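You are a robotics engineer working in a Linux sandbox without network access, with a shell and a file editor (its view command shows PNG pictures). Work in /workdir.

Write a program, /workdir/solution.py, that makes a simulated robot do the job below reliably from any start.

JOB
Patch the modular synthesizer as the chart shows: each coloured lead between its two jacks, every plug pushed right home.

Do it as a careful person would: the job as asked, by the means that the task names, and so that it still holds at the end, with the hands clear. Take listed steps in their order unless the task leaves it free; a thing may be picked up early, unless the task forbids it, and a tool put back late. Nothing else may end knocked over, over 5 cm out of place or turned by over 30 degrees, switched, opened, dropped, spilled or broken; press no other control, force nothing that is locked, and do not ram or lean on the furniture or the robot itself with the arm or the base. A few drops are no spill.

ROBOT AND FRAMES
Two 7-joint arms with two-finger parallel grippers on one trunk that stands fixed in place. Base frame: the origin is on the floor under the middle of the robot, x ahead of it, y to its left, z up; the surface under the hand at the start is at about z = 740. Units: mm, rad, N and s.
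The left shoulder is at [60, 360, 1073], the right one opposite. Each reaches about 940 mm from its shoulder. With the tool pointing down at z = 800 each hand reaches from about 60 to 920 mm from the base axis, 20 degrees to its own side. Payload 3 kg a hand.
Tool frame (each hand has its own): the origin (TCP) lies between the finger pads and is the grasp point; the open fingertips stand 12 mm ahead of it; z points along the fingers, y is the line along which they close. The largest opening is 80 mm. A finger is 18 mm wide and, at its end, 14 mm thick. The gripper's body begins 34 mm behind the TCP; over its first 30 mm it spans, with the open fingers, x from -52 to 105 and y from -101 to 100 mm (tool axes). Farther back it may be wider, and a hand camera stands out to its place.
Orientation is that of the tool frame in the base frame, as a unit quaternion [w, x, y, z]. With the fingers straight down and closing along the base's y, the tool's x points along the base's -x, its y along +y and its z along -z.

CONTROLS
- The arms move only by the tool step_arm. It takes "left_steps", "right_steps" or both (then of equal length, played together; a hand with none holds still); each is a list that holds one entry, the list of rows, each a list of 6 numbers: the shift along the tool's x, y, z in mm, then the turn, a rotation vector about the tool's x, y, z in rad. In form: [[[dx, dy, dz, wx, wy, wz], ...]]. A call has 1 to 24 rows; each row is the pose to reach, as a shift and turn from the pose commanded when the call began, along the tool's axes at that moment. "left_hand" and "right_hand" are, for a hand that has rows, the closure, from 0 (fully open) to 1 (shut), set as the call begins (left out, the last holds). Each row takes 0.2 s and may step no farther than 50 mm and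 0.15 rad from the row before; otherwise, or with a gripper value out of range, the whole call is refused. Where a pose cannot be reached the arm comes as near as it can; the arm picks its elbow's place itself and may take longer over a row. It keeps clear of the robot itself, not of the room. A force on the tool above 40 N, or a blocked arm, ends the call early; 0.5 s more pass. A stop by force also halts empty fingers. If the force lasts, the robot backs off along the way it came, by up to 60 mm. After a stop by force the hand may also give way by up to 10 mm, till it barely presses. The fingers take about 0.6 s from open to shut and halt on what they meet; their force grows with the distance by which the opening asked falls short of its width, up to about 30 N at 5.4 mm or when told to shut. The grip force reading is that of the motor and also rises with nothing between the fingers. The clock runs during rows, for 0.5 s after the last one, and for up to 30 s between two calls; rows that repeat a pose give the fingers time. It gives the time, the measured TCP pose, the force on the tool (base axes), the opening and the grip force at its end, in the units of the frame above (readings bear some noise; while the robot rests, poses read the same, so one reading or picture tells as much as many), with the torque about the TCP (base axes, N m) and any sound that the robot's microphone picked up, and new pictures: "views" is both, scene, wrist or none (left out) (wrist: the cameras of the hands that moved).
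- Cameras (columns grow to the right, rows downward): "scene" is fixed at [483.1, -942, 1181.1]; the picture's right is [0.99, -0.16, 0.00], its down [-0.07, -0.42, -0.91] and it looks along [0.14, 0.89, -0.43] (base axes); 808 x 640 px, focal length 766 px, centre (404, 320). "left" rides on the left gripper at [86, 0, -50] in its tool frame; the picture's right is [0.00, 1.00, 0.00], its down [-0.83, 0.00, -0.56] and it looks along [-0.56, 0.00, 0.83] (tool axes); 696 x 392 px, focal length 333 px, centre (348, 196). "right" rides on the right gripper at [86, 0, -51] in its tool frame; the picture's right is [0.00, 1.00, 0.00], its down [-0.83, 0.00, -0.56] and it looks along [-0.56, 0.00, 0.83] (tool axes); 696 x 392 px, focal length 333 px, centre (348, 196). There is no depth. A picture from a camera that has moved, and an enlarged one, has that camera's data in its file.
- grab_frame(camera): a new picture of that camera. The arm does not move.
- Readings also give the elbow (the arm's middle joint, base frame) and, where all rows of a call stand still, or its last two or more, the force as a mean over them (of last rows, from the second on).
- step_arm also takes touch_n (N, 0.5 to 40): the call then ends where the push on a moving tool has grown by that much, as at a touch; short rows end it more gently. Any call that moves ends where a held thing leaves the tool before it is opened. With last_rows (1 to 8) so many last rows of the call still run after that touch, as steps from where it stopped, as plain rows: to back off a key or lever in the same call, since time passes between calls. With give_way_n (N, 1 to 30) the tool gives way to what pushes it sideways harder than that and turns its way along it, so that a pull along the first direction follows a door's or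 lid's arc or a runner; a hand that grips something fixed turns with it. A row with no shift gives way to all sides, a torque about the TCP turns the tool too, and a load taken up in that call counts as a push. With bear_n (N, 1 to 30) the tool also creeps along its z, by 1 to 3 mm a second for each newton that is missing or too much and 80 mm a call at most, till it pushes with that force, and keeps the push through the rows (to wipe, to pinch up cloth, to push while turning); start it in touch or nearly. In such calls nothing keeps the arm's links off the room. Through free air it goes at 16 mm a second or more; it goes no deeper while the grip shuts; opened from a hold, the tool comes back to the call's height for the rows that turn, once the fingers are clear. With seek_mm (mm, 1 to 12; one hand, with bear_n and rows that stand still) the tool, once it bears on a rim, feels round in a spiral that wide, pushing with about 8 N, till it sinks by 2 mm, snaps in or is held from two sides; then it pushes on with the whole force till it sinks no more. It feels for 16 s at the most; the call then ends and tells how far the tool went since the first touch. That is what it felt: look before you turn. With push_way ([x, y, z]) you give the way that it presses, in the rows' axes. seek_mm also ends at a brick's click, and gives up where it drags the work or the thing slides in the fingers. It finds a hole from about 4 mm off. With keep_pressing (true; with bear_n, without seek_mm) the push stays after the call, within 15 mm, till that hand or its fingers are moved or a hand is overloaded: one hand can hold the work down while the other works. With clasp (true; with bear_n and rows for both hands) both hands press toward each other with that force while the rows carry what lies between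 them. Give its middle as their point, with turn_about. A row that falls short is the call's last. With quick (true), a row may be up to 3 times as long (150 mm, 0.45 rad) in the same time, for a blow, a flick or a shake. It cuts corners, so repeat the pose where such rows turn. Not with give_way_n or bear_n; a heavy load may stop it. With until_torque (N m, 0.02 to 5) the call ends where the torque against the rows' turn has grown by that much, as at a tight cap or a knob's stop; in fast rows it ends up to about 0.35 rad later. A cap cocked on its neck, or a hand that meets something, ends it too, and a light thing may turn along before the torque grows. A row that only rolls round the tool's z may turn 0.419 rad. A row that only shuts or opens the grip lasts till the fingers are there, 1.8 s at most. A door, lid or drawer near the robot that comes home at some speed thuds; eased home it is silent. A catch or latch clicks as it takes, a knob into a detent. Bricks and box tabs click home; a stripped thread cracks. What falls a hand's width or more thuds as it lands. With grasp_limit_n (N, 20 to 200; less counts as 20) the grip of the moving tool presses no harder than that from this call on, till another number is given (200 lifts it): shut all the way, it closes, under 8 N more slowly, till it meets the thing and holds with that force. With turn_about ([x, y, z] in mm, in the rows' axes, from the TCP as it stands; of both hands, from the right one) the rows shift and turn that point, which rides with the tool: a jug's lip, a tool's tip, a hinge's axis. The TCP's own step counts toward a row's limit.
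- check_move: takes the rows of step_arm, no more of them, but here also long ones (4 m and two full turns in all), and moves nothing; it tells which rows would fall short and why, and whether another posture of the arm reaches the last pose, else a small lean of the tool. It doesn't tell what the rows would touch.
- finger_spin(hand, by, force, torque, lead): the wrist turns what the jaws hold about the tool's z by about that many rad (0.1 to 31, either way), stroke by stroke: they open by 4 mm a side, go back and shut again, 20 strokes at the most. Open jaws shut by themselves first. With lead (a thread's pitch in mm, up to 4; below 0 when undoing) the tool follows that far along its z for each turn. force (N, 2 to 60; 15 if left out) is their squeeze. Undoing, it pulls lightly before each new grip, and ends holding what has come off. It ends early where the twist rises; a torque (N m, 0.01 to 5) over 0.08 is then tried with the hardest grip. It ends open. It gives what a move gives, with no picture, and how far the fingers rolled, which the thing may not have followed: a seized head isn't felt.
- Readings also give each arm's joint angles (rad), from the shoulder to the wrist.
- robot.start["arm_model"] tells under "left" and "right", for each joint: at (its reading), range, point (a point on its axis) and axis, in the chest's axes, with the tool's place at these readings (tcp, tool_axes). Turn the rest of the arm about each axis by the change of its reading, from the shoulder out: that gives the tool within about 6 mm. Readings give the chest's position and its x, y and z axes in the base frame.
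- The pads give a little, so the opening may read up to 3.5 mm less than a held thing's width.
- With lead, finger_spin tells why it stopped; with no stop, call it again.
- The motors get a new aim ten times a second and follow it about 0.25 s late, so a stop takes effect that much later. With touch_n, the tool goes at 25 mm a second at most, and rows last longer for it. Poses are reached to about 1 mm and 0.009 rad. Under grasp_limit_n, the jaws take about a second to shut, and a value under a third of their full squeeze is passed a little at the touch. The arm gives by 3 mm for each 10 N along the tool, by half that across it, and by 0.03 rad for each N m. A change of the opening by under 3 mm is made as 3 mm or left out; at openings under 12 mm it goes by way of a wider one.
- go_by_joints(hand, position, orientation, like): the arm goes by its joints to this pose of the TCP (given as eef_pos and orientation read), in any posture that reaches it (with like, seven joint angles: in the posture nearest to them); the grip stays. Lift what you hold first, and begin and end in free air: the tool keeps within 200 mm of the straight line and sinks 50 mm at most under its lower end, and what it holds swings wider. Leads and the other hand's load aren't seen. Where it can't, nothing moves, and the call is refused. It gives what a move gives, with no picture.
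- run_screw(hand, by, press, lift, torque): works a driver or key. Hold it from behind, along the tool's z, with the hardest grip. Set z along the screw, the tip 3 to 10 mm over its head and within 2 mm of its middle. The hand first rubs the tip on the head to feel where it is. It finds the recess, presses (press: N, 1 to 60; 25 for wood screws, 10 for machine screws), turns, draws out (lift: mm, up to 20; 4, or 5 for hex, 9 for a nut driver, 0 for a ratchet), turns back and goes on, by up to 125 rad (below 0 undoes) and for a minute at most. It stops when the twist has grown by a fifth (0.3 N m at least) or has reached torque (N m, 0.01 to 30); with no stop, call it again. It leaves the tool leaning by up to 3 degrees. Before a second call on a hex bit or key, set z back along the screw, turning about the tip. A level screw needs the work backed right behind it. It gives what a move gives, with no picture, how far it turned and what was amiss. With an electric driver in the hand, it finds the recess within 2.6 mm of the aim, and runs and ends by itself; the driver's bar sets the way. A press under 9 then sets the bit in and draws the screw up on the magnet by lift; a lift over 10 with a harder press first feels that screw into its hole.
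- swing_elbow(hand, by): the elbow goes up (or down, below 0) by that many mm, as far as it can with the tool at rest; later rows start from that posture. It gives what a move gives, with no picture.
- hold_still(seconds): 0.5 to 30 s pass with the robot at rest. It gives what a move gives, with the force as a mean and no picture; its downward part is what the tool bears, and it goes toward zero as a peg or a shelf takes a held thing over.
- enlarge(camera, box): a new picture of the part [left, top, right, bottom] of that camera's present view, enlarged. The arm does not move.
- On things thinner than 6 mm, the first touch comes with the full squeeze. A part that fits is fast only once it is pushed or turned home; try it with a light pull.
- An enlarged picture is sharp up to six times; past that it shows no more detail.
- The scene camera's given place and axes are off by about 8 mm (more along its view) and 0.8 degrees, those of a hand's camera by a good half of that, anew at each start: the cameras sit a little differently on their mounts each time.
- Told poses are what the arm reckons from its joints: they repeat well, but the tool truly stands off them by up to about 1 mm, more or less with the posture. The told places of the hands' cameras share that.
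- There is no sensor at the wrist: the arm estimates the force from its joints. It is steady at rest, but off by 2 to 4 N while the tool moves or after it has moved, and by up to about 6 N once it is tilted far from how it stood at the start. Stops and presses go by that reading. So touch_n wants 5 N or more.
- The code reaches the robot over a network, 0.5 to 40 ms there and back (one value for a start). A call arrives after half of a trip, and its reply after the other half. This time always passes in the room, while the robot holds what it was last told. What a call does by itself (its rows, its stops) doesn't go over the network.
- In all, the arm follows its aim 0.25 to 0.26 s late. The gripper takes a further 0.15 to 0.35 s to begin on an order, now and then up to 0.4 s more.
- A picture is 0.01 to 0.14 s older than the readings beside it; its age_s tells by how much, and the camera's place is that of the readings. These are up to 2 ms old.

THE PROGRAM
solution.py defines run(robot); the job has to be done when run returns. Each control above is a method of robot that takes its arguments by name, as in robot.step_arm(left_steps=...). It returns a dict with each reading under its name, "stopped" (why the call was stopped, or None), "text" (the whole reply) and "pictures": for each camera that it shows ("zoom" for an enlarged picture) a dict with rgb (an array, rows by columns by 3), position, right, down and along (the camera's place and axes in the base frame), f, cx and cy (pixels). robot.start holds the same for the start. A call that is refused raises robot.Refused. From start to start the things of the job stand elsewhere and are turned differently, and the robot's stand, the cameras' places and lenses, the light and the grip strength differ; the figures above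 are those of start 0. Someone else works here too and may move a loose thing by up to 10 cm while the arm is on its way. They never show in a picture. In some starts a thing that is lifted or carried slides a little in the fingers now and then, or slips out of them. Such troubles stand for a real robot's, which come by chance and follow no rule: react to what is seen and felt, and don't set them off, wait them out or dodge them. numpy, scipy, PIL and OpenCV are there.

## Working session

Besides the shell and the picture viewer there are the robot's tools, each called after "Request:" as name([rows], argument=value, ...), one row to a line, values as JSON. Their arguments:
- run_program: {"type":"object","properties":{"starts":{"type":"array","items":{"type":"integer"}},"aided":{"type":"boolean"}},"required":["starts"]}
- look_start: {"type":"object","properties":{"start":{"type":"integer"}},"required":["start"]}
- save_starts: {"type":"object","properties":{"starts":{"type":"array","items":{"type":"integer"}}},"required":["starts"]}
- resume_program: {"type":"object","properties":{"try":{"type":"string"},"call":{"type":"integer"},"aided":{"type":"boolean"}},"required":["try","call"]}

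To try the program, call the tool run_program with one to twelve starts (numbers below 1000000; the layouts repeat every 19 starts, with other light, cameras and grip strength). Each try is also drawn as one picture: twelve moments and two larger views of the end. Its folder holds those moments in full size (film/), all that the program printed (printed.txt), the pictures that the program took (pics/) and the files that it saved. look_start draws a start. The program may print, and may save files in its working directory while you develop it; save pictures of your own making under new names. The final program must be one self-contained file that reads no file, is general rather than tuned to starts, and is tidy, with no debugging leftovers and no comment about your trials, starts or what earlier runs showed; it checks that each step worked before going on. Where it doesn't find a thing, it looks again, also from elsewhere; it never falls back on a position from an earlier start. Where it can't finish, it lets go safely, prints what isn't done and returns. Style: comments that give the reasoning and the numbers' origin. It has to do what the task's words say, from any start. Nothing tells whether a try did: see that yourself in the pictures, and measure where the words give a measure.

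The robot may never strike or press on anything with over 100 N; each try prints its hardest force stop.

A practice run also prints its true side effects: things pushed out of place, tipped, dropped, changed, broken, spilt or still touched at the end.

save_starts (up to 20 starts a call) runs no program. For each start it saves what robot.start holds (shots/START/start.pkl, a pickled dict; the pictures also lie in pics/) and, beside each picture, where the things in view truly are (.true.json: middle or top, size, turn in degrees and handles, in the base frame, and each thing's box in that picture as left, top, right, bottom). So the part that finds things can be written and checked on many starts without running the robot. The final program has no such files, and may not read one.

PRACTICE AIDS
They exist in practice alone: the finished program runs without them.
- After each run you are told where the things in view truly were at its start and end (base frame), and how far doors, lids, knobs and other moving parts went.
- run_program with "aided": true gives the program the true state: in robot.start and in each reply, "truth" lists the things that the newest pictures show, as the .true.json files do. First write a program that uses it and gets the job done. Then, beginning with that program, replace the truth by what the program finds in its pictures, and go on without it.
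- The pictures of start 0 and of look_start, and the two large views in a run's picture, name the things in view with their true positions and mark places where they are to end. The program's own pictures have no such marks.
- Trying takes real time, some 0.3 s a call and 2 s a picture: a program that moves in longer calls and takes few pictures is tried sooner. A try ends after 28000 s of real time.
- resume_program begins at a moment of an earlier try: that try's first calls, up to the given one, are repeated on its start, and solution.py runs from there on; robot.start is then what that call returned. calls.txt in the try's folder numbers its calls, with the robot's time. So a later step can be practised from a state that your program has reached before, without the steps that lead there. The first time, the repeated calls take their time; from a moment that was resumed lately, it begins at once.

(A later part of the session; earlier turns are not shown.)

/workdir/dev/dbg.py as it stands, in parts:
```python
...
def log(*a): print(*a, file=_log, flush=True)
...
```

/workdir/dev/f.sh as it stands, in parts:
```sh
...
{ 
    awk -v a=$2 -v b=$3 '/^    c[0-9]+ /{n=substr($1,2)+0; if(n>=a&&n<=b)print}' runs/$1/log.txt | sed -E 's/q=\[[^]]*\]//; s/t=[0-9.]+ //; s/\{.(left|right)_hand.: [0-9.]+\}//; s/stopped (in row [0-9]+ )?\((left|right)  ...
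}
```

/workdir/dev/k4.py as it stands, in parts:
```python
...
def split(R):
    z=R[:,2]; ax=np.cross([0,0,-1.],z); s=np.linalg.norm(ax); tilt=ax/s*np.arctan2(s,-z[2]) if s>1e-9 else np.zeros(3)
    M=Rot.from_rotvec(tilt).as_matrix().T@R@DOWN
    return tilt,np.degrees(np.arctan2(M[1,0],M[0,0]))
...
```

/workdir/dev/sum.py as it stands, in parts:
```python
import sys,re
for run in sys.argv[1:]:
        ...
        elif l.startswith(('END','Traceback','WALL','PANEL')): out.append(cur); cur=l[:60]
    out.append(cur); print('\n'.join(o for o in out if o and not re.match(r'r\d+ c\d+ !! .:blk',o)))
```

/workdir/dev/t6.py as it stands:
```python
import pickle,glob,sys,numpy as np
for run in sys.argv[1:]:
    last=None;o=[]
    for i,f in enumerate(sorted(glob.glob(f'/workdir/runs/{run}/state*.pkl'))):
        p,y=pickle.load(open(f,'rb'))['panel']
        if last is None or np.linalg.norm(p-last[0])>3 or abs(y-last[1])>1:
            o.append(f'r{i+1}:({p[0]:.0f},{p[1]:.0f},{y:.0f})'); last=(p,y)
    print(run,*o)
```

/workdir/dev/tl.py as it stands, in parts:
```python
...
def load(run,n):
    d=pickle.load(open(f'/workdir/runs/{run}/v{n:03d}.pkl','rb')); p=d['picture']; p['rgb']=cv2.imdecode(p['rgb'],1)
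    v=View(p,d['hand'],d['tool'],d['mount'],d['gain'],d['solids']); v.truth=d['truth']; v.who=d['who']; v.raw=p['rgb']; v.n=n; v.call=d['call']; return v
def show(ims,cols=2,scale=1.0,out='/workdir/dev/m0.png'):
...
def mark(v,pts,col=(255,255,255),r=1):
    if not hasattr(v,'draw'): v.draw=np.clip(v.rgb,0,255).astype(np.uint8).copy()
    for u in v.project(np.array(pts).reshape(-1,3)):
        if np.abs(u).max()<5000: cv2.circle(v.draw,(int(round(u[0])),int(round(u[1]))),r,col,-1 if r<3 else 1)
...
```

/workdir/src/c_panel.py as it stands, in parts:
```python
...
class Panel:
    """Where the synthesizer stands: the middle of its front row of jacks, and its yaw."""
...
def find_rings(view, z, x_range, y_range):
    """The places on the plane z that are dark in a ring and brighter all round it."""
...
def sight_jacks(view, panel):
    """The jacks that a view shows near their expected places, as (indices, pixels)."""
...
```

Request:
run_program(starts=[0,2,3,5,6,9,10,12,14,17])

```text
start 0: the program ran to its end; ended at 1595 s after 887 calls; force stops 5, the hardest at 47 N; side effects: none; picture: runs/017_start0/film.png
truly, at the start (base frame, mm): blue patch lead middle [555.0, 276.0, 743.0]; blue plug middle [475.0, 323.0, 746.0], turned 56.0 degrees; blue plug middle [453.0, 292.0, 746.0], turned 56.0 degrees; yellow patch lead middle [615.0, 226.0, 743.0]; yellow plug middle [517.0, 248.0, 746.0], turned 88.0 degrees; yellow plug middle [516.0, 210.0, 746.0], turned 88.0 degrees; purple patch lead middle [606.0, 121.0, 743.0]; purple plug middle [515.0, 163.0, 746.0], turned 76.0 degrees; purple plug middle [506.0, 126.0, 746.0], turned 76.0 degrees; green patch lead middle [605.0, -245.0, 743.0]; green plug middle [536.0, -174.0,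 746.0], turned 81.0 degrees; green plug middle [530.0, -212.0, 746.0], turned 81.0 degrees; orange patch lead middle [600.0, -383.0, 743.0]; orange plug middle [510.0, -340.0, 746.0], turned 75.0 degrees; orange plug middle [500.0, -376.0, 746.0], turned 75.0 degrees; red patch lead middle [693.0, -442.0, 743.0]
truly, at the end (base frame, mm): blue patch lead middle [575.0, -166.0, 808.0]; blue plug middle [610.0, -189.0, 803.0], turned -90.0 degrees; blue plug middle [609.0, -121.0, 803.0], turned 59.0 degrees; yellow patch lead middle [548.0, 97.0, 799.0]; yellow plug middle [639.0, 118.0, 803.0], turned -31.0 degrees; yellow plug middle [560.0, 101.0, 749.0], turned -110.0 degrees; purple patch lead middle [641.0, -80.0, 834.0]; purple plug middle [606.0, -19.0, 803.0], turned -156.0 degrees; purple plug middle [608.0, -87.0, 803.0], turned 42.0 degrees; green patch lead middle [574.0, 91.0, 823.0]; green plug middle [602.0, 151.0, 803.0], turned -124.0 degrees; green plug middle [605.0, 49.0, 803.0], turned 99.0 degrees; orange patch lead middle [600.0, -383.0, 743.0]; orange plug middle [510.0, -340.0, 746.0], turned 75.0 degrees; orange plug middle [500.0, -376.0, 746.0], turned 75.0 degrees; red patch lead middle [693.0, -442.0, 743.0]
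truly, parts that move: envelope decay knob turns from 0 (shut) to 270 (open) degrees: 135 at the start, 135 to 135 on the way, 135 at the end; modulator rate knob turns from 0 (shut) to 270 (open) degrees: 135 at the start, 135 to 135 on the way, 135 at the end; amplifier gain knob turns from 0 (shut) to 270 (open) degrees: 135 at the start, 135 to 135 on the way, 135 at the end; filter peak knob turns from 0 (shut) to 270 (open) degrees: 135 at the start, 135 to 135 on the way, 135 at the end; oscillator tune knob turns from 0 (shut) to 270 (open) degrees: 135 at the start, 135 to 135 on the way, 135 at the end; sequencer tempo knob turns from 0 (shut) to 270 (open) degrees: 135 at the start, 135 to 135 on the way, 135 at the end
seated 7

start 2: the program ran to its end; ended at 1267 s after 784 calls; force stops 2, the hardest at 40 N; side effects: none; picture: runs/017_start2/film.png
truly, at the start (base frame, mm): blue patch lead middle [572.0, 361.0, 743.0]; blue plug middle [506.0, 436.0, 746.0], turned 52.0 degrees; blue plug middle [482.0, 406.0, 746.0], turned 52.0 degrees; yellow patch lead middle [686.0, 349.0, 743.0]; yellow plug middle [595.0, 390.0, 746.0], turned 77.0 degrees; yellow plug middle [586.0, 352.0, 746.0], turned 77.0 degrees; purple patch lead middle [643.0, 119.0, 743.0]; purple plug middle [563.0, 180.0, 746.0], turned 63.0 degrees; purple plug middle [546.0, 146.0, 746.0], turned 63.0 degrees; green patch lead middle [591.0, -169.0, 743.0]; green plug middle [491.0, -170.0, 746.0], turned 101.0 degrees; green plug middle [498.0, -207.0, 746.0], turned 101.0 degrees; orange patch lead middle [595.0, -280.0, 743.0]; orange plug middle [500.0, -311.0, 746.0], turned 119.0 degrees; orange plug middle [518.0, -344.0, 746.0], turned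 119.0 degrees; red patch lead middle [752.0, -446.0, 743.0]
truly, at the end (base frame, mm): blue patch lead middle [643.0, -158.0, 807.0]; blue plug middle [677.0, -193.0, 803.0], turned -88.0 degrees; blue plug middle [678.0, -125.0, 803.0], turned 61.0 degrees; yellow patch lead middle [606.0, 173.0, 745.0]; yellow plug middle [587.0, 70.0, 746.0], turned 173.0 degrees; yellow plug middle [513.0, 218.0, 747.0], turned 62.0 degrees; purple patch lead middle [657.0, -45.0, 806.0]; purple plug middle [680.0, -23.0, 803.0], turned -38.0 degrees; purple plug middle [679.0, -91.0, 803.0], turned -103.0 degrees; green patch lead middle [712.0, 92.0, 815.0]; green plug middle [681.0, 45.0, 803.0], turned -99.0 degrees; orange patch lead middle [737.0, -285.0, 743.0]; orange plug middle [645.0, -283.0, 746.0], turned 104.0 degrees; orange plug middle [635.0, -301.0, 746.0], turned 92.0 degrees; red patch lead middle [665.0, -8.0, 820.0]; red plug middle [715.0, -91.0, 803.0], turned 129.0 degrees
truly, parts that move: amplifier gain knob turns from 0 (shut) to 270 (open) degrees: 135 at the start, 135 to 135 on the way, 135 at the end; filter peak knob turns from 0 (shut) to 270 (open) degrees: 135 at the start, 135 to 135 on the way, 135 at the end
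seated 8

start 3: the program ran to its end; ended at 1469 s after 872 calls; force stops 2, the hardest at 40 N; side effects: none; picture: runs/017_start3/film.png
truly, at the start (base frame, mm): blue patch lead middle [676.0, 404.0, 743.0]; blue plug middle [576.0, 418.0, 746.0], turned 92.0 degrees; blue plug middle [578.0, 380.0, 746.0], turned 92.0 degrees; yellow patch lead middle [540.0, 261.0, 743.0]; yellow plug middle [459.0, 270.0, 746.0], turned 66.0 degrees; yellow plug middle [443.0, 235.0, 746.0], turned 66.0 degrees; purple patch lead middle [628.0, 229.0, 743.0]; purple plug middle [536.0, 241.0, 746.0], turned 81.0 degrees; purple plug middle [530.0, 203.0, 746.0], turned 81.0 degrees; green patch lead middle [579.0, -247.0, 743.0]; green plug middle [477.0, -238.0, 746.0], turned 109.0 degrees; green plug middle [489.0, -274.0, 746.0], turned 109.0 degrees; orange patch lead middle [732.0, -347.0, 743.0]; orange plug middle [634.0, -325.0, 746.0], turned 89.0 degrees; orange plug middle [633.0, -363.0, 746.0], turned 89.0 degrees; red patch lead middle [606.0, -427.0, 743.0]
truly, at the end (base frame, mm): blue patch lead middle [628.0, -146.0, 822.0]; blue plug middle [613.0, -130.0, 803.0], turned -95.0 degrees; blue plug middle [615.0, -198.0, 803.0], turned -96.0 degrees; yellow patch lead middle [672.0, 134.0, 839.0]; yellow plug middle [638.0, 177.0, 803.0], turned -112.0 degrees; yellow plug middle [641.0, 110.0, 803.0], turned -95.0 degrees; purple patch lead middle [575.0, -71.0, 815.0]; purple plug middle [612.0, -96.0, 803.0], turned -101.0 degrees; purple plug middle [609.0, -28.0, 803.0], turned 53.0 degrees; green patch lead middle [573.0, 93.0, 803.0]; green plug middle [607.0, 40.0, 803.0], turned 115.0 degrees; green plug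 middle [604.0, 142.0, 803.0], turned -81.0 degrees; orange patch lead middle [610.0, -76.0, 836.0]; orange plug middle [650.0, -162.0, 803.0], turned 105.0 degrees; orange plug middle [644.0, 7.0, 803.0], turned -81.0 degrees; red patch lead middle [639.0, 2.0, 842.0]
truly, parts that move: filter peak knob turns from 0 (shut) to 270 (open) degrees: 135 at the start, 135 to 135 on the way, 135 at the end
seated 12

start 5: the program ran to its end; ended at 1162 s after 675 calls; force stops 0; side effects: none; picture: runs/017_start5/film.png
truly, at the start (base frame, mm): blue patch lead middle [864.0, 348.0, 743.0]; blue plug middle [788.0, 413.0, 746.0], turned 60.0 degrees; blue plug middle [769.0, 380.0, 746.0], turned 60.0 degrees; yellow patch lead middle [609.0, 293.0, 743.0]; yellow plug middle [513.0, 263.0, 746.0], turned 119.0 degrees; yellow plug middle [532.0, 229.0, 746.0], turned 119.0 degrees; purple patch lead middle [847.0, 244.0, 743.0]; purple plug middle [755.0, 282.0, 746.0], turned 78.0 degrees; purple plug middle [747.0, 245.0, 746.0], turned 78.0 degrees; green patch lead middle [647.0, -316.0, 743.0]; green plug middle [552.0, -284.0, 746.0], turned 83.0 degrees; green plug middle [547.0, -322.0, 746.0], turned 83.0 degrees; orange patch lead middle [844.0, -417.0, 743.0]; orange plug middle [752.0, -376.0, 746.0], turned 76.0 degrees; orange plug middle [743.0, -413.0, 746.0], turned 76.0 degrees; red patch lead middle [704.0, -425.0, 743.0]
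truly, at the end (base frame, mm): blue patch lead middle [638.0, -198.0, 809.0]; blue plug middle [659.0, -175.0, 803.0], turned -83.0 degrees; blue plug middle [661.0, -243.0, 803.0], turned -132.0 degrees; yellow patch lead middle [643.0, 94.0, 820.0]; yellow plug middle [690.0, 64.0, 803.0], turned -84.0 degrees; yellow plug middle [689.0, 132.0, 803.0], turned 16.0 degrees; purple patch lead middle [627.0, -103.0, 806.0]; purple plug middle [659.0, -141.0, 803.0], turned -97.0 degrees; purple plug middle [657.0, -73.0, 803.0], turned 55.0 degrees; green patch lead middle [614.0, 42.0, 810.0]; green plug middle [656.0, -5.0, 803.0], turned 92.0 degrees; green plug middle [653.0, 97.0, 803.0], turned -79.0 degrees; orange patch lead middle [655.0, -123.0, 828.0]; orange plug middle [696.0, -208.0, 803.0], turned 179.0 degrees; orange plug middle [692.0, -38.0, 803.0], turned -85.0 degrees; red patch lead middle [641.0, -62.0, 819.0]
truly, parts that move: modulator rate knob turns from 0 (shut) to 270 (open) degrees: 135 at the start, 135 to 135 on the way, 135 at the end; envelope decay knob turns from 0 (shut) to 270 (open) degrees: 135 at the start, 135 to 135 on the way, 135 at the end; sequencer tempo knob turns from 0 (shut) to 270 (open) degrees: 135 at the start, 135 to 135 on the way, 135 at the end; oscillator tune knob turns from 0 (shut) to 270 (open) degrees: 135 at the start, 135 to 135 on the way, 135 at the end; filter peak knob turns from 0 (shut) to 270 (open) degrees: 135 at the start, 135 to 135 on the way, 135 at the end; amplifier gain knob turns from 0 (shut) to 270 (open) degrees: 135 at the start, 135 to 135 on the way, 135 at the end
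seated 12

start 6: the program ran to its end; ended at 1406 s after 838 calls; force stops 2, the hardest at 40 N; side effects: none; picture: runs/017_start6/film.png
truly, at the start (base frame, mm): blue patch lead middle [623.0, 324.0, 743.0]; blue plug middle [522.0, 322.0, 746.0], turned 102.0 degrees; blue plug middle [530.0, 285.0, 746.0], turned 102.0 degrees; yellow patch lead middle [598.0, 226.0, 743.0]; yellow plug middle [499.0, 238.0, 746.0], turned 94.0 degrees; yellow plug middle [502.0, 200.0, 746.0], turned 94.0 degrees; purple patch lead middle [749.0, 239.0, 743.0]; purple plug middle [665.0, 293.0, 746.0], turned 68.0 degrees; purple plug middle [651.0, 258.0, 746.0], turned 68.0 degrees; green patch lead middle [596.0, -227.0, 743.0]; green plug middle [496.0, -220.0, 746.0], turned 122.0 degrees; green plug middle [516.0, -252.0, 746.0], turned 122.0 degrees; orange patch lead middle [820.0, -338.0, 743.0]; orange plug middle [722.0, -317.0, 746.0], turned 89.0 degrees; orange plug middle [722.0, -355.0, 746.0], turned 89.0 degrees; red patch lead middle [660.0, -419.0, 743.0]
truly, at the end (base frame, mm): blue patch lead middle [670.0, -142.0, 823.0]; blue plug middle [654.0, -120.0, 803.0], turned -99.0 degrees; blue plug middle [643.0, -187.0, 803.0], turned -107.0 degrees; yellow patch lead middle [693.0, 149.0, 820.0]; yellow plug middle [730.0, 108.0, 803.0], turned 101.0 degrees; yellow plug middle [742.0, 176.0, 803.0], turned -67.0 degrees; purple patch lead middle [637.0, -53.0, 804.0]; purple plug middle [660.0, -86.0, 803.0], turned -93.0 degrees; purple plug middle [672.0, -19.0, 803.0], turned 84.0 degrees; green patch lead middle [661.0, 114.0, 810.0]; green plug middle [683.0, 48.0, 803.0], turned 156.0 degrees; green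 plug middle [700.0, 148.0, 803.0], turned -87.0 degrees; orange patch lead middle [660.0, -69.0, 828.0]; orange plug middle [684.0, -160.0, 803.0], turned 135.0 degrees; orange plug middle [713.0, 8.0, 803.0], turned -98.0 degrees; red patch lead middle [754.0, -503.0, 743.0]
seated 10

start 9: the program ran to its end; ended at 958 s after 461 calls; force stops 0; side effects: none; picture: runs/017_start9/film.png
truly, at the start (base frame, mm): blue patch lead middle [581.0, 396.0, 745.0]; blue plug middle [501.0, 457.0, 746.0], turned 64.0 degrees; blue plug middle [485.0, 423.0, 746.0], turned 64.0 degrees; yellow patch lead middle [676.0, 452.0, 743.0]; yellow plug middle [576.0, 443.0, 746.0], turned 106.0 degrees; yellow plug middle [587.0, 406.0, 746.0], turned 106.0 degrees; purple patch lead middle [650.0, 283.0, 743.0]; purple plug middle [561.0, 292.0, 746.0], turned 77.0 degrees; purple plug middle [552.0, 255.0, 746.0], turned 77.0 degrees; green patch lead middle [599.0, -162.0, 743.0]; green plug middle [500.0, -145.0, 746.0], turned 91.0 degrees; green plug middle [501.0, -183.0, 746.0], turned 91.0 degrees; orange patch lead middle [604.0, -280.0, 743.0]; orange plug middle [510.0, -245.0, 746.0], turned 80.0 degrees; orange plug middle [503.0, -283.0, 746.0], turned 80.0 degrees; red patch lead middle [614.0, -349.0, 743.0]
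truly, at the end (base frame, mm): blue patch lead middle [581.0, 396.0, 745.0]; blue plug middle [501.0, 457.0, 746.0], turned 64.0 degrees; blue plug middle [485.0, 423.0, 746.0], turned 64.0 degrees; yellow patch lead middle [676.0, 452.0, 743.0]; yellow plug middle [576.0, 443.0, 746.0], turned 106.0 degrees; yellow plug middle [587.0, 406.0, 746.0], turned 106.0 degrees; purple patch lead middle [567.0, 105.0, 748.0]; purple plug middle [553.0, -37.0, 751.0], turned 8.0 degrees; purple plug middle [479.0, 218.0, 746.0], turned -113.0 degrees; green patch lead middle [549.0, 24.0, 747.0]; green plug middle [458.0, 86.0, 748.0], turned 118.0 degrees; green plug middle [494.0, -100.0, 749.0], turned 148.0 degrees; orange patch lead middle [603.0, -282.0, 743.0]; orange plug middle [508.0, -259.0, 746.0], turned 87.0 degrees; orange plug middle [503.0, -283.0, 746.0], turned 80.0 degrees; red patch lead middle [522.0, -18.0, 748.0]
truly, parts that move: amplifier gain knob turns from 0 (shut) to 270 (open) degrees: 135 at the start, 135 to 135 on the way, 135 at the end; sequencer tempo knob turns from 0 (shut) to 270 (open) degrees: 135 at the start, 135 to 135 on the way, 135 at the end; oscillator tune knob turns from 0 (shut) to 270 (open) degrees: 135 at the start, 135 to 135 on the way, 135 at the end; envelope decay knob turns from 0 (shut) to 270 (open) degrees: 135 at the start, 135 to 135 on the way, 135 at the end; modulator rate knob turns from 0 (shut) to 270 (open) degrees: 135 at the start, 135 to 135 on the way, 135 at the end; filter peak knob turns from 0 (shut) to 270 (open) degrees: 135 at the start, 135 to 135 on the way, 135 at the end
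seated 0

start 10: the program ran to its end; ended at 1041 s after 620 calls; force stops 1, the hardest at 40 N; side effects: none; picture: runs/017_start10/film.png
truly, at the start (base frame, mm): blue patch lead middle [749.0, 422.0, 743.0]; blue plug middle [662.0, 472.0, 746.0], turned 71.0 degrees; blue plug middle [649.0, 436.0, 746.0], turned 71.0 degrees; yellow patch lead middle [613.0, 264.0, 743.0]; yellow plug middle [513.0, 254.0, 746.0], turned 106.0 degrees; yellow plug middle [523.0, 218.0, 746.0], turned 106.0 degrees; purple patch lead middle [825.0, 284.0, 743.0]; purple plug middle [725.0, 285.0, 746.0], turned 100.0 degrees; purple plug middle [731.0, 247.0, 746.0], turned 100.0 degrees; green patch lead middle [639.0, -207.0, 743.0]; green plug middle [541.0, -228.0, 746.0], turned 113.0 degrees; green plug middle [556.0, -263.0, 746.0], turned 113.0 degrees; orange patch lead middle [867.0, -380.0, 743.0]; orange plug middle [779.0, -333.0, 746.0], turned 73.0 degrees; orange plug middle [768.0, -370.0, 746.0], turned 73.0 degrees; red patch lead middle [770.0, -418.0, 743.0]
truly, at the end (base frame, mm): blue patch lead middle [710.0, -132.0, 818.0]; blue plug middle [728.0, -120.0, 803.0], turned -17.0 degrees; blue plug middle [723.0, -188.0, 803.0], turned -127.0 degrees; yellow patch lead middle [613.0, 264.0, 743.0]; yellow plug middle [513.0, 254.0, 746.0], turned 106.0 degrees; yellow plug middle [523.0, 218.0, 746.0], turned 106.0 degrees; purple patch lead middle [825.0, 284.0, 743.0]; purple plug middle [725.0, 285.0, 746.0], turned 100.0 degrees; purple plug middle [731.0, 247.0, 746.0], turned 100.0 degrees; green patch lead middle [773.0, 86.0, 825.0]; green plug middle [747.0, 151.0, 803.0], turned -48.0 degrees; green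 plug middle [740.0, 50.0, 803.0], turned -174.0 degrees; orange patch lead middle [685.0, -111.0, 787.0]; orange plug middle [554.0, -146.0, 746.0], turned 110.0 degrees; orange plug middle [761.0, -156.0, 803.0], turned -80.0 degrees; red patch lead middle [722.0, 0.0, 817.0]
seated 7

start 12: the program ran to its end; ended at 1349 s after 781 calls; force stops 0; side effects: none; picture: runs/017_start12/film.png
truly, at the start (base frame, mm): blue patch lead middle [628.0, 310.0, 743.0]; blue plug middle [548.0, 259.0, 746.0], turned 121.0 degrees; blue plug middle [567.0, 226.0, 746.0], turned 121.0 degrees; yellow patch lead middle [756.0, 283.0, 743.0]; yellow plug middle [659.0, 307.0, 746.0], turned 87.0 degrees; yellow plug middle [657.0, 269.0, 746.0], turned 87.0 degrees; purple patch lead middle [638.0, 92.0, 743.0]; purple plug middle [558.0, 152.0, 746.0], turned 64.0 degrees; purple plug middle [541.0, 118.0, 746.0], turned 64.0 degrees; green patch lead middle [644.0, -214.0, 791.0]; green plug middle [579.0, -184.0, 746.0], turned 85.0 degrees; green plug middle [576.0, -222.0, 746.0], turned 85.0 degrees; orange patch lead middle [722.0, -325.0, 743.0]; orange plug middle [630.0, -363.0, 746.0], turned 123.0 degrees; orange plug middle [650.0, -394.0, 746.0], turned 123.0 degrees; red patch lead middle [653.0, -456.0, 743.0]
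truly, at the end (base frame, mm): blue patch lead middle [649.0, -210.0, 808.0]; blue plug middle [673.0, -250.0, 803.0], turned -178.0 degrees; blue plug middle [673.0, -182.0, 803.0], turned 122.0 degrees; yellow patch lead middle [740.0, 91.0, 823.0]; yellow plug middle [707.0, 124.0, 803.0], turned -64.0 degrees; yellow plug middle [707.0, 56.0, 803.0], turned -107.0 degrees; purple patch lead middle [655.0, -85.0, 816.0]; purple plug middle [673.0, -148.0, 803.0], turned -103.0 degrees; purple plug middle [673.0, -80.0, 803.0], turned 49.0 degrees; green patch lead middle [631.0, 30.0, 810.0]; green plug middle [672.0, -12.0, 803.0], turned 83.0 degrees; green plug middle [671.0, 90.0, 803.0], turned -71.0 degrees; orange patch lead middle [665.0, -131.0, 851.0]; orange plug middle [709.0, -216.0, 803.0], turned 81.0 degrees; orange plug middle [708.0, -46.0, 803.0], turned -95.0 degrees; red patch lead middle [665.0, -69.0, 825.0]
seated 12

start 14: the program ran to its end; ended at 1578 s after 983 calls; force stops 2, the hardest at 40 N; side effects: none; picture: runs/017_start14/film.png
truly, at the start (base frame, mm): blue patch lead middle [633.0, 240.0, 743.0]; blue plug middle [538.0, 272.0, 746.0], turned 82.0 degrees; blue plug middle [532.0, 235.0, 746.0], turned 82.0 degrees; yellow patch lead middle [794.0, 275.0, 743.0]; yellow plug middle [697.0, 297.0, 746.0], turned 88.0 degrees; yellow plug middle [695.0, 259.0, 746.0], turned 87.0 degrees; purple patch lead middle [603.0, 187.0, 743.0]; purple plug middle [503.0, 197.0, 746.0], turned 96.0 degrees; purple plug middle [507.0, 159.0, 746.0], turned 96.0 degrees; green patch lead middle [583.0, -312.0, 744.0]; green plug middle [508.0, -248.0, 746.0], turned 62.0 degrees; green plug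 middle [488.0, -280.0, 746.0], turned 60.0 degrees; orange patch lead middle [573.0, -353.0, 745.0]; orange plug middle [478.0, -387.0, 746.0], turned 120.0 degrees; orange plug middle [498.0, -418.0, 746.0], turned 119.0 degrees; red patch lead middle [806.0, -470.0, 743.0]
truly, at the end (base frame, mm): blue patch lead middle [644.0, -219.0, 815.0]; blue plug middle [685.0, -254.0, 803.0], turned -127.0 degrees; blue plug middle [686.0, -186.0, 803.0], turned 68.0 degrees; yellow patch lead middle [682.0, 82.0, 821.0]; yellow plug middle [727.0, 51.0, 803.0], turned -85.0 degrees; yellow plug middle [728.0, 119.0, 803.0], turned 16.0 degrees; purple patch lead middle [656.0, -118.0, 807.0]; purple plug middle [687.0, -152.0, 803.0], turned -80.0 degrees; purple plug middle [688.0, -84.0, 803.0], turned 56.0 degrees; green patch lead middle [667.0, 22.0, 813.0]; green plug middle [692.0, 86.0, 803.0], turned -74.0 degrees; green plug middle [690.0, -16.0, 803.0], turned -128.0 degrees; orange patch lead middle [680.0, -98.0, 812.0]; orange plug middle [725.0, -51.0, 803.0], turned 101.0 degrees; orange plug middle [599.0, -43.0, 749.0], turned -109.0 degrees; red patch lead middle [680.0, -74.0, 816.0]
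seated 11

start 17: the program ran to its end; ended at 1372 s after 784 calls; force stops 0; side effects: none; picture: runs/017_start17/film.png
truly, at the start (base frame, mm): blue patch lead middle [594.0, 363.0, 743.0]; blue plug middle [494.0, 373.0, 746.0], turned 95.0 degrees; blue plug middle [497.0, 335.0, 746.0], turned 95.0 degrees; yellow patch lead middle [800.0, 327.0, 743.0]; yellow plug middle [703.0, 304.0, 746.0], turned 114.0 degrees; yellow plug middle [718.0, 270.0, 746.0], turned 114.0 degrees; purple patch lead middle [648.0, 159.0, 743.0]; purple plug middle [548.0, 168.0, 746.0], turned 96.0 degrees; purple plug middle [552.0, 131.0, 746.0], turned 96.0 degrees; green patch lead middle [643.0, -298.0, 743.0]; green plug middle [538.0, -295.0, 746.0], turned 96.0 degrees; green plug middle [556.0, -334.0, 746.0], turned 97.0 degrees; orange patch lead middle [617.0, -379.0, 743.0]; orange plug middle [521.0, -395.0, 746.0], turned 109.0 degrees; orange plug middle [529.0, -432.0, 746.0], turned 113.0 degrees; red patch lead middle [768.0, -528.0, 743.0]
truly, at the end (base frame, mm): blue patch lead middle [696.0, -218.0, 806.0]; blue plug middle [714.0, -185.0, 803.0], turned -90.0 degrees; blue plug middle [729.0, -251.0, 803.0], turned -117.0 degrees; yellow patch lead middle [729.0, 98.0, 851.0]; yellow plug middle [694.0, 55.0, 803.0], turned -79.0 degrees; yellow plug middle [678.0, 121.0, 803.0], turned 175.0 degrees; purple patch lead middle [671.0, -91.0, 818.0]; purple plug middle [706.0, -152.0, 803.0], turned -83.0 degrees; purple plug middle [690.0, -85.0, 803.0], turned 80.0 degrees; green patch lead middle [663.0, 9.0, 820.0]; green plug middle [651.0, 80.0, 803.0], turned -56.0 degrees; green plug middle [674.0, -19.0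, 803.0], turned -124.0 degrees; orange patch lead middle [753.0, -121.0, 847.0]; orange plug middle [717.0, -44.0, 803.0], turned -76.0 degrees; orange plug middle [757.0, -210.0, 803.0], turned -130.0 degrees; red patch lead middle [672.0, -79.0, 821.0]
truly, parts that move: modulator rate knob turns from 0 (shut) to 270 (open) degrees: 135 at the start, 135 to 135 on the way, 135 at the end; sequencer tempo knob turns from 0 (shut) to 270 (open) degrees: 135 at the start, 135 to 135 on the way, 135 at the end
seated 12
```

```bash
cd /workdir; python3 - <<'E'
s=open('dev/sum.py').read()
s=s.replace("if o and not re.match","if o and not (QUIET and re.match(r'r\\d+ c\\d+ [^!{(]*\\[in [^]]*\\] ok$',o) and ' j- ' not in o) and not o.startswith(('PANEL','WALL')) and not re.match")
s=s.replace("import sys,re","import sys,re,os\nQUIET=not os.environ.get('ALL')")
open('dev/sum.py','w').write(s)
E
python3 dev/sum.py 017_start{0,2,3,5,6,9,10,12,14,17} | cut -c1-150; python3 dev/t6.py 017_start{0,2,3,5,6,9,10,12,14,17}
```

```text
#### 017_start0
r2 c79 purple a11 j- -  [in F 4.0] ok
r3 c118 purple a11 j- -  [in T 1.37] !! r:F40 N (readings are from after stop)
r4 c153 purple a- j- R 760 -273 742 -7 0 cord PIN !! fingers find no room beside purple lead
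r5 c174 green a- j1 R 519 -208 745 169 0 plug PIN !! l:F47 N (readings are from after stop)
r6 c206 green a- j6 L 437 91 745 142 0 plug PIN !! r:F40 N (readings are from after stop)
r7 c240 green a- j6 L 409 223 745 156 0 plug PIN !! l:F40 N (readings are from after stop)
r8 c260 green a- j- L 422 218 745 157 0 plug PIN !! r:F41 N (readings are from after stop)
r16 c657 yellow a3 j- -  [in F 2.04] ok
r17 c703 yellow a3 j- -  [in F 4.7] ok
r18 c749 yellow a3 j- -  [in F 2.37] ok
r19 c795 yellow a3 j- -  [in F 4.88] ok
r20 c841 yellow a3 j- -  [in F 6.37] ok
END seated [1, 3, 6, 8, 11, 12, 15] real 3449 s
#### 017_start2
r5 c235 blue a- j15 L 473 412 746 141 0 plug  !! l:F40 N (readings are from after stop)
r10 c459 orange a- j7 R 509 -351 746 -152 0 plug  !! fingers closed to 15.0 mm, which is not orange lead
r11 c490 orange a- j7 R 515 -336 746 -144 0 plug  !! fingers closed to 14.3 mm, which is not orange lead
r12 c521 orange a- j- R 528 -323 746 -138 0 plug PIN !! fingers closed to 15.3 mm, which is not orange lead
r13 c552 orange a- j7 R 548 -316 746 -150 0 plug  !! fingers closed to 14.6 mm, which is not orange lead
r14 c583 orange a- j7 R 564 -317 746 -165 0 plug PIN !! fingers closed to 15.0 mm, which is not orange lead
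r15 c614 orange a- j- R 575 -311 745 -166 0 plug PIN !! fingers closed to 15.0 mm, which is not orange lead
r16 c645 orange a- j7 R 586 -299 746 -159 0 plug  !! r:F40 N (readings are from after stop)
r17 c672 orange a- j- R 599 -294 746 -159 0 plug  !! fingers closed to 15.0 mm, which is not orange lead
r18 c703 orange a- j7 R 612 -298 746 -174 0 plug PIN !! fingers closed to 14.6 mm, which is not orange lead
r19 c734 orange a- j- R 630 -299 746 175 20 plug  !! fingers closed to 17.0 mm, which is not orange lead
r20 c765 yellow a- j- L 552 370 746 133 0 plug 
END seated [1, 5, 6, 8, 10, 11, 12, 15] real 2476 s
#### 017_start3
r3 c128 purple a- j11 L 517 202 745 172 0 plug PIN !! l:F40 N (readings are from after stop)
r4 c145 purple a- j- L 531 200 745 171 0 plug PIN
r8 c320 blue a15 j12 R 406 -201 745 -164 0 plug  !! r:F40 N (readings are from after stop)
r9 c338 blue a15 j- R 419 -197 745 -164 0 plug 
r11 c405 red a- j5 R 507 -481 745 -161 0 plug  [in F 9.54] {pressed False} {home ['heard: snap']}
r16 c655 yellow a3 j2 L 454 71 745 -177 0 plug  !! l:blk-fore
r17 c679 yellow a3 j2 L 446 81 745 169 0 plug  !! l:blk-fore
r18 c702 yellow a3 j- L 457 68 745 138 0 plug 
r19 c720 yellow a3 j2 L 435 107 745 170 0 plug  [in F 3.98] ok (chk 5 m0.0 z0. s0.0) (chk 2 m0.98 z-1.6 s1.0) (chk 3 m0.63 z-1.7 s1.0) (chk 5 m0.0 z0.
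r20 c793 red a10 j5 L 525 -26 745 -175 0 plug  [in F 1.93] ok (chk 8 m0.39 z-0.1 s0.68)
END seated [1, 2, 3, 5, 6, 7, 8, 10, 11, 12, 13, 15] real 34
#### 017_start5
r8 c375 red a5 j10 L 441 -14 746 -151 0 plug  !! l:blk-fore
r9 c399 red a5 j- L 453 -19 746 174 0 plug 
END seated [1, 2, 3, 5, 6, 7, 8, 10, 11, 12, 13, 15] real 27
#### 017_start6
r3 c131 blue a- j15 L 510 319 744 -168 0 plug  !! l:F40 N (readings are from after stop)
r8 c362 red a- j5 R 562 -372 744 165 0 plug  !! fingers closed to 15.7 mm, which is not red lead
r9 c393 red a- j- R 584 -383 744 162 0 plug  !! fingers closed to 15.5 mm, which is not red lead
r10 c424 red a- j- R 598 -385 745 168 0 plug  !! fingers closed to 15.0 mm, which is not red lead
r11 c455 red a- j5 R 620 -401 744 161 0 plug  !! fingers closed to 14.6 mm, which is not red lead
r12 c486 red a- j5 R 627 -413 744 151 0 plug  !! fingers closed to 14.4 mm, which is not red lead
r15 c618 red a- j5 R 647 -414 744 159 0 plug PIN !! fingers closed to 15.2 mm, which is not red lead
r16 c649 red a- j- R 661 -427 744 151 0 plug PIN !! r:F40 N (readings are from after stop)
r19 c776 red a- j5 R 650 -420 744 151 0 plug PIN !! fingers closed to 15.3 mm, which is not red lead
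r20 c807 red a- j- R 660 -433 744 144 0 plug PIN !! fingers closed to 15.0 mm, which is not red lead
END seated [1, 2, 3, 6, 7, 8, 11, 12, 13, 15] real 2820 s
#### 017_start9
r1 c25 purple a- j11 L 556 288 746 168 0 plug PIN !! purple lead is not where it was
r2 c42 green a- j1 R 496 -134 746 179 0 plug PIN !! green plug does not sit right in right hand
r3 c80 purple a- j11 L 543 253 746 168 0 plug PIN !! purple lead is not where it was
r4 c97 purple a- j- L 568 285 746 168 0 plug PIN !! purple lead is not where it was
r5 c114 purple a- j- L 556 251 746 167 0 plug PIN
r6 c144 blue a- j15 L 477 416 746 155 0 plug  !! blue lead is not where it was
r7 c161 blue a- j15 L 494 450 746 153 0 plug  !! blue lead is not where it was
r8 c178 green a- j1 R 511 -186 746 -117 0 plug  !! green plug does not sit right in right hand
r9 c208 green a- j6 L 427 88 746 157 0 plug  !! green lead is not where it was
r10 c225 blue a- j- L 489 411 746 153 0 plug  !! fingers closed to 0.0 mm, which is not blue lead
r11 c247 green a- j1 R 473 -183 746 -144 0 plug  !! green plug does not sit right in right hand
r12 c277 blue a- j- L 506 445 746 153 0 plug  !! blue lead is not where it was
r13 c294 green a- j6 L 456 82 746 -144 0 plug  !! green lead is not where it was
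r14 c311 purple a- j11 L 423 200 746 150 0 plug  !! purple lead is not where it was
r15 c328 red a- j5 R 503 -332 746 -179 0 plug  !! red plug does not sit right in right hand
r16 c358 red a- j5 R 470 -170 746 -109 0 plug  !! red plug does not sit right in right hand
r17 c388 purple a- j- L 436 193 746 150 0 plug 
r18 c410 blue a- j15 L 478 417 746 153 0 plug  !! blue lead is not where it was
r19 c427 red a- j10 L 417 68 746 175 0 plug  !! red lead is not where it was
r20 c444 blue a- j15 L 492 449 746 155 0 plug  !! blue lead is not where it was
END seated [] real 1591 s
#### 017_start10
r1 c22 green a- j1 R 545 -267 746 -157 0 plug PIN !! r:F40 N (readings are from after stop)
r2 c39 green a- j1 R 530 -232 746 -156 0 plug PIN !! left hand fell short of its goal !! rec left hand fell short of its goal
r3 c70 !! left hand fell short of its goal !! rec left hand fell short of its goal
r4 c84 !! left hand fell short of its goal !! rec left hand fell short of its goal
r5 c99 !! left hand fell short of its goal !! rec left hand fell short of its goal
r6 c113 !! left hand fell short of its goal !! rec left hand fell short of its goal
r13 c432 orange a- j- R 769 -370 746 163 0 plug 
r15 c511 orange a13 j- R 562 -140 745 -157 0 plug 
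r16 c530 orange a13 j- R 557 -113 746 -165 0 plug 
r17 c548 orange a13 j- R 554 -144 745 -159 0 plug 
r18 c566 orange a13 j- R 556 -113 746 -167 0 plug 
r19 c584 orange a13 j- R 555 -144 745 -160 0 plug 
r20 c602 orange a13 j- R 554 -112 746 -167 0 plug 
END seated [1, 5, 6, 10, 12, 13, 15] real 2187 s
#### 017_start12
r6 c285 blue a15 j- -  [in T -0.72] ok
r7 c325 blue a15 j- R 579 -85 745 125 40 plug 
r10 c441 red a5 j10 L 460 -11 746 -159 0 plug  !! l:blk-fore
r11 c465 red a5 j- L 474 -19 747 178 0 plug 
r16 c678 orange a7 j13 L 510 -85 746 168 0 plug  [in F 2.95] ok (chk 2 m1.0 z-1.7 s1.0) (chk 8 m0.59 z-0.6 s1.0) (chk 8 m0.66 z5. s1.0) {home ['heard:
END seated [1, 2, 3, 5, 6, 7, 8, 10, 11, 12, 13, 15] real 31
#### 017_start14
r1 c24 purple a- j11 L 496 159 746 -175 0 plug  !! l:F40 N (readings are from after stop)
r6 c236 blue a- j15 L 520 236 746 172 0 plug  !! l:F40 N (readings are from after stop)
r14 c602 orange a7 j- -  [in T -1.81] ok (chk 5 m0.98 z1.8 s1.0) (chk 2 m1.0 z2.9 s1.0) (chk 3 m1.0 z2.1 s1.0) (chk 1 m1.0 z1.9 s1.0) {home ['heard: s
r15 c689 orange a7 j- -  [in T 0.78] ok
r16 c738 orange a7 j- -  [in F 1.82] ok
r17 c788 orange a7 j- -  [in T 0.14] ok
r18 c837 orange a7 j- -  [in F 1.52] ok (chk 10 m0.94 z-1.6 s1.0)
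r19 c887 orange a7 j- -  [in T -0.63] ok
r20 c935 orange a7 j- -  [in T -1.18] ok (chk 3 m1.0 z-1.7 s1.0)
END seated [1, 2, 3, 5, 6, 7, 8, 10, 11, 12, 15] real 3708 s
#### 017_start17
r1 c24 purple a- j11 L 539 133 745 -180 0 plug PIN !! l:held thing left tool
r3 c114 purple a11 j8 R 599 -162 745 -130 -15 plug  [in F 9.39] {pressed False} {home ['heard: snap']}
r5 c244 green a1 j6 R 463 35 745 173 0 plug  [in F -3.01] {pressed False} {home ['heard: snap']}
r9 c448 red a5 j10 L 470 -55 745 -151 0 plug  !! red plug does not sit right in left hand
r10 c479 red a5 j- L 484 -56 745 -177 0 plug 
r15 c696 yellow a3 j2 L 498 55 745 -156 0 plug  !! l:blk
r16 c720 yellow a3 j2 L 521 53 745 -174 0 plug  [in F 2.77] ok (chk 13 m1.0 z-1.6 s1.0) (chk 15 m0.96 z-1.9 s1.0)
END seated [1, 2, 3, 5, 6, 7, 8, 10, 11, 12, 13, 15] real 32
017_start0 r1:(606,-2,1)
017_start2 r1:(680,-6,-1)
017_start3 r1:(608,-11,2)
017_start5 r1:(656,-56,1)
017_start6 r1:(675,-3,-10)
017_start9 r1:(657,52,-4)
017_start10 r1:(737,-1,-4)
017_start12 r1:(674,-63,0)
017_start14 r1:(689,-67,-1)
017_start17 r1:(687,-68,13)
```

```bash
cd /workdir; for r in runs/017_*; do grep -B2 -E "^    c.*(passed its limit|blocked)" $r/log.txt | grep -E "^    c.*(passed its limit|blocked)" | sed -E "s/^ +/${r#runs/017_} /; s/t=[0-9.]+ //; s/stopped (in row [0-9]+ )?\(/\1(/; s/the force on the tool passed its limit.*/LIMIT/; s/the arm was blocked.*/BLK/; s/ +/ /g" | cut -c1-190; done
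```

```text
start0 c144 press R p=[607.8 -86.3 818.2] F=[ 1.4 -0.9 0. ] op=9.9 q=[-0.1 0.7 0.6 2. -0.9 0.6 -1.9] ey=-349 in row 2 (right hand): LIMIT
start0 c193 hold_case L p=[672.6 -1.2 804.6] F=[-1.2 0.8 3.4] op=9.9 q=[ 0.2 0.9 0.5 1.5 -0.5 0.9 0.8] ey=276 {'bear_n': 18, 'keep_pressing': True} in row 6 (left hand): LIMIT
start0 c228 lift L p=[419.6 350.7 992.6] F=[ 1.7 -0.6 -0.2] op=10.4 q=[-0.5 -0.6 0.6 2.8 0.4 0.9 -0.9] ey=265 in row 11 (right hand): LIMIT
start0 c255 straddle L p=[409.7 224.7 752.1] F=[3. 0. 0.6] op=20.0 q=[ 0.1 0.4 0.2 2.7 -0.7 0.1 0.5] ey=337 {'touch_n': 6} in row 9 (left hand): LIMIT
start0 c279 hold_case R p=[672.4 -0.9 804.8] F=[ 0.1 -0.7 0.5] op=0.0 q=[ 0.1 0.9 0.5 1.5 -0.5 0.9 0.8] ey=-282 {'bear_n': 18, 'keep_pressing': True} in row 4 (right hand): LIMIT
start10 c34 straddle R p=[ 545.1 -266.8 752.7] F=[0.1 1. 1.2] op=20.0 q=[-0. 0.5 0.2 2.4 -0.3 0.3 0. ] ey=-353 {'touch_n': 6} in row 8 (right hand): LIMIT
start12 c458 unwind L p=[554.4 62.4 935.7] F=[-0.7 0.3 0.5] op=10.5 q=[-0.8 0.6 1.3 2.3 0.7 0.2 -1.7] ey=448 in row 19 (left hand): BLK
start14 c36 straddle L p=[496.1 157. 752.6] F=[1.1 0.7 0.3] op=20.0 q=[ 0.2 0.5 0.2 2.4 -0.4 0.3 0.8] ey=304 {'touch_n': 6} in row 8 (left hand): LIMIT
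start14 c248 straddle L p=[522. 234.7 752.6] F=[-1.3 1.2 0.7] op=20.0 q=[ 0.1 0.5 0.1 2.4 -0.3 0.3 0.3] ey=333 {'touch_n': 6} in row 8 (left hand): LIMIT
start17 c713 unwind L p=[528.3 54.7 926.2] F=[0.7 1. 0.6] op=10.6 q=[-0.8 0.6 1.3 2.4 0. 0.2 -0.7] ey=440 in row 15 (left hand): BLK
start2 c250 straddle L p=[472.1 414.1 752.2] F=[0.2 0.9 1.2] op=20.1 q=[-0.3 0.4 0.1 2.6 -0.3 0.1 -0.5] ey=413 {'touch_n': 6} in row 9 (left hand): LIMIT
start2 c667 straddle R p=[ 558. -309.8 752.3] F=[ 0.5 0.3 -1.4] op=20.1 q=[-0.2 0.5 0.3 2.3 -0.5 0.3 0.1] ey=-392 {'touch_n': 6} in row 9 (right hand): LIMIT
start3 c140 straddle L p=[518.2 204.9 752.1] F=[-1.4 -0.3 0.6] op=20.1 q=[ 0.2 0.5 0.1 2.4 -0.2 0.3 0.3] ey=306 {'touch_n': 6} in row 8 (left hand): LIMIT
start3 c333 straddle R p=[ 405.7 -200.9 752.3] F=[-1.6 -0.5 1.6] op=20.1 q=[ 0.2 0.4 0.1 2.7 -0.4 0.1 0.5] ey=-307 {'touch_n': 6} in row 8 (right hand): LIMIT
start3 c672 unwind L p=[483.6 89.2 930.7] F=[-4.2 -2.8 3.7] op=10.2 q=[-1.1 0.7 1.5 2.7 0.3 0. -1.3] ey=493 in row 15 (left hand): BLK
start3 c695 unwind L p=[479.8 84.5 926.5] F=[-2.9 -0.7 1.3] op=9.9 q=[-1. 0.6 1.4 2.7 -0.3 -0. -0.7] ey=486 in row 11 (left hand): BLK
start5 c392 unwind L p=[529.7 62.7 932.6] F=[-1.8 -0.2 0.3] op=10.4 q=[-0.8 0.6 1.3 2.4 0.7 0.2 -1.6] ey=439 in row 18 (left hand): BLK
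start6 c146 straddle L p=[511.1 319.9 752.5] F=[-0.4 -1.7 0.1] op=20.0 q=[-0.2 0.5 0.2 2.5 -0.4 0.2 0.6] ey=387 {'touch_n': 6} in row 8 (left hand): LIMIT
start6 c671 straddle R p=[ 614.9 -400.7 752.2] F=[-0.8 -0.4 0.1] op=20.0 q=[-0.2 0.6 0.1 2.1 -0.2 0.4 0.9] ey=-408 {'touch_n': 6} in row 8 (right hand): LIMIT
```

```bash
cd /workdir/dev; cat >> tl.py <<'E'
import re
def rounds(run): return open(f'/workdir/runs/{run}/log.txt').read().split('== round')
def views_of(run,r,who): return [int(x) for x in re.findall(r'v(\d+) \w+ '+who,rounds(run)[r])]
E
python3 - <<'E'
from tl import *
ims=[]
for run,r,k in [('017_start0',2,1),('017_start0',16,0),('017_start0',17,0),('017_start14',14,1),('017_start14',16,1),('017_start12',6,1)]:
    vs=views_of(run,r,'survey'); print(vs); ims.append(load(run,vs[k]))
show(ims,3,0.66)
E
grep PANEL ../runs/017_start9/log.txt ../runs/017_start5/log.txt| cut -c1-250; cd ..; ALL=1 python3 dev/sum.py 017_start0 | sed -n '2p;15,16p'; ALL=1 python3 dev/sum.py 017_start14 | sed -n '13,14p'
```

```text
[28, 29]
[138, 139]
[152, 153]
[127, 128]
[163, 164]
[64, 65]
../runs/017_start9/log.txt:PANEL [657.1  52.  792.9] -3.6216563487989513 {'left': (array([ 0.,  0., -0.]), array([-0.,  0.,  0.])), 'right': (array([-0.1,  1.1, -1.9]), array([-0. ,  0.2, -0.1]))}
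../runs/017_start5/log.txt:PANEL [655.8 -56.  792.6] 1.3266515495993496 {'left': (array([-2.8, -4.1,  7.2]), array([-0.2,  0.4, -0.4])), 'right': (array([-7.9, -1.2,  0.3]), array([-0.1, -0.1,  0. ]))}
r1 c25 purple a- j11 L 493 127 745 168 0 plug PIN [in T -0.26] ok
r14 c553 green a6 j1 L 419 98 745 123 0 plug  [in T 0.99] ok
r15 c600 yellow a- j3 L 505 247 745 177 0 plug PIN [in F 4.07] ok
r12 c495 yellow a3 j2 R 521 90 746 148 0 plug  [in F 5.92] ok
r13 c545 orange a- j7 R 457 -390 746 -122 0 plug  [in T 0.56] ok
```

View /workdir/dev/m0.png

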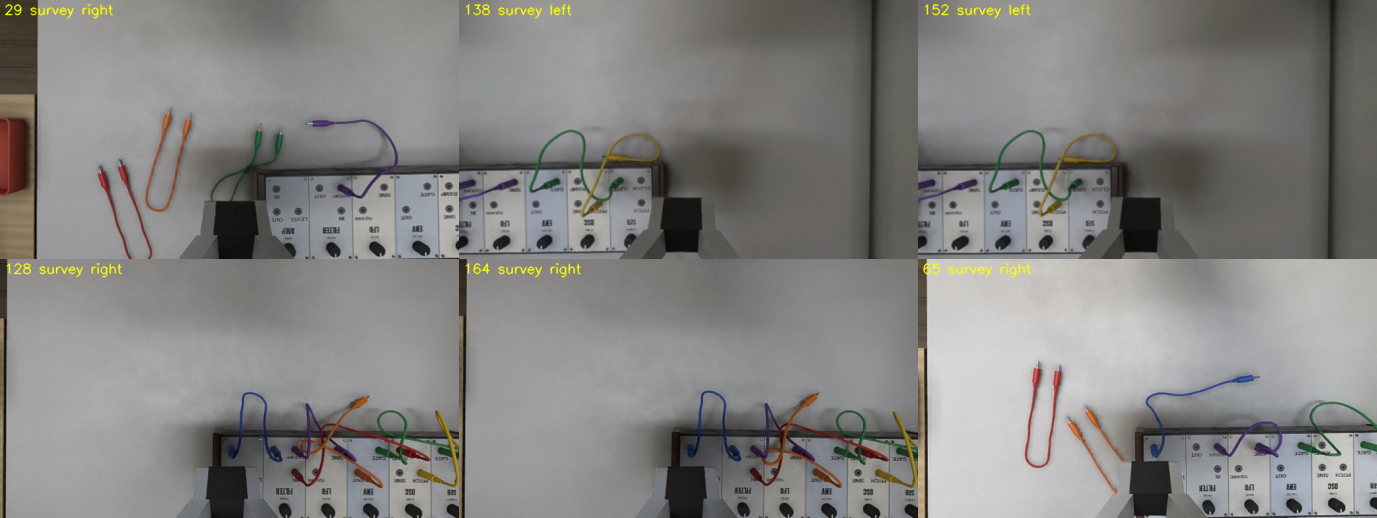

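```bash
cd /workdir/dev; sed -n '/^def match_panel/,/^def panel_plan/p' ../src/c_panel.py; python3 - <<'E'
from tl import *
V=[load('017_start9',n) for n in range(14)]
P=Panel([657.1,52,792.9],-3.6)
for v in V:
    if v.who=='find_panel' and v.hand=='left': mark(v,P.jacks,(255,0,255),2); print(v.n,len(sight_jacks(v,P)[0]),len(find_rings(v,792,(400,950),(-450,450))))
show([v for v in V if v.hand=='left'][:4],2,.8)
E
```

```text
def match_panel(rings, z):
    """The panel whose jacks lie on most of the rings, or None if too few do."""
    needed = 11  # shifted along itself, the pattern matches 9 jacks at the most
    if len(rings) < needed:
        return None
    tree, best = cKDTree(rings[:, :2]), (0.0, None)
    for yaw in np.arange(-60.0, 60.0, 0.75):
        pattern = JACK_XY @ turn("z", yaw)[:2, :2].T
        origins = (rings[:, None, :2] - pattern).reshape(-1, 2)
        misses = tree.query(origins[:, None] + pattern, distance_upper_bound=9.0)[0]
        scores = np.maximum(1 - (misses / 9.0) ** 2, 0).sum(1)
        if scores.max() > best[0]:
            best = (scores.max(), Panel([*origins[scores.argmax()], z], yaw))
    matched = (tree.query(best[1].jacks[:, :2])[0] < 9.0).sum()
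    return best[1] if matched >= needed else None


def sight_jacks(view, panel):
    """The jacks that a view shows near their expected places, as (indices, pixels)."""
    low, high = panel.jacks.min(0) - 30, panel.jacks.max(0) + 30
    rings = find_rings(view, panel.z, (low[0], high[0]), (low[1], high[1]))
    misses, indices = cKDTree(panel.jacks).query(rings)
    fits = [(i, fit_ring(view, ring)) for ring, miss, i in zip(rings, misses, indices) if miss < 14]
    fits = [(i, view.project(ring)) for i, ring in fits if ring is not None]
    return [i for i, _ in fits], np.array([pixel for _, pixel in fits])


def calibrate(views, panel):
    """Fit the panel's place and both cameras' mounting errors to the rings in all the views.

    Each view may also stand off by the arm's own error. The task gives the sizes: about 4 mm and
    0.5 degrees for a mount, under 1 mm for an arm. Returns the panel, the mounts and the misfit.
    """
    sights = [(view, *sight_jacks(view, panel)) for view in views]
    sights = [sight for sight in sights if len(sight[1]) >= 3]
    mount_size = np.repeat([4.0, np.radians(0.5)], 3)
    arm_size = np.repeat([0.4, np.radians(0.05)], 3)

    def unpack(x):
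        mounts = dict(zip(("left", "right"), x[4:16].reshape(2, 6) * mount_size))
        return Panel(panel.origin + x[:3], panel.yaw + x[3]), mounts

    def misses(x):
        fitted, mounts = unpack(x)
        result = []
        for (view, index, pixels), own in zip(sights, x[16:].reshape(-1, 6)):
            view.remount(mounts[view.hand] + own * arm_size)
            result.append((view.project(fitted.jacks[index]) - pixels).ravel() * 333 / view.f)
        return np.concatenate(result)

    x = np.zeros(16 + 6 * len(sights))
    for scale in (20.0, 0.5):  # first in plain squares, then deaf to a misread ring
        x = least_squares(lambda x: np.append(np.arcsinh(misses(x) / scale) * scale / 0.15, x[4:]),
                          x).x
    misfit = np.median(np.abs(misses(x)))
    fitted, mounts = unpack(x)
    for view in views:
        view.remount(mounts[view.hand])
    return fitted, mounts, misfit


def panel_plan(views, panel, margin=0):
2 0 94
4 0 107
6 0 68
8 0 87
10 0 83
12 0 57
```

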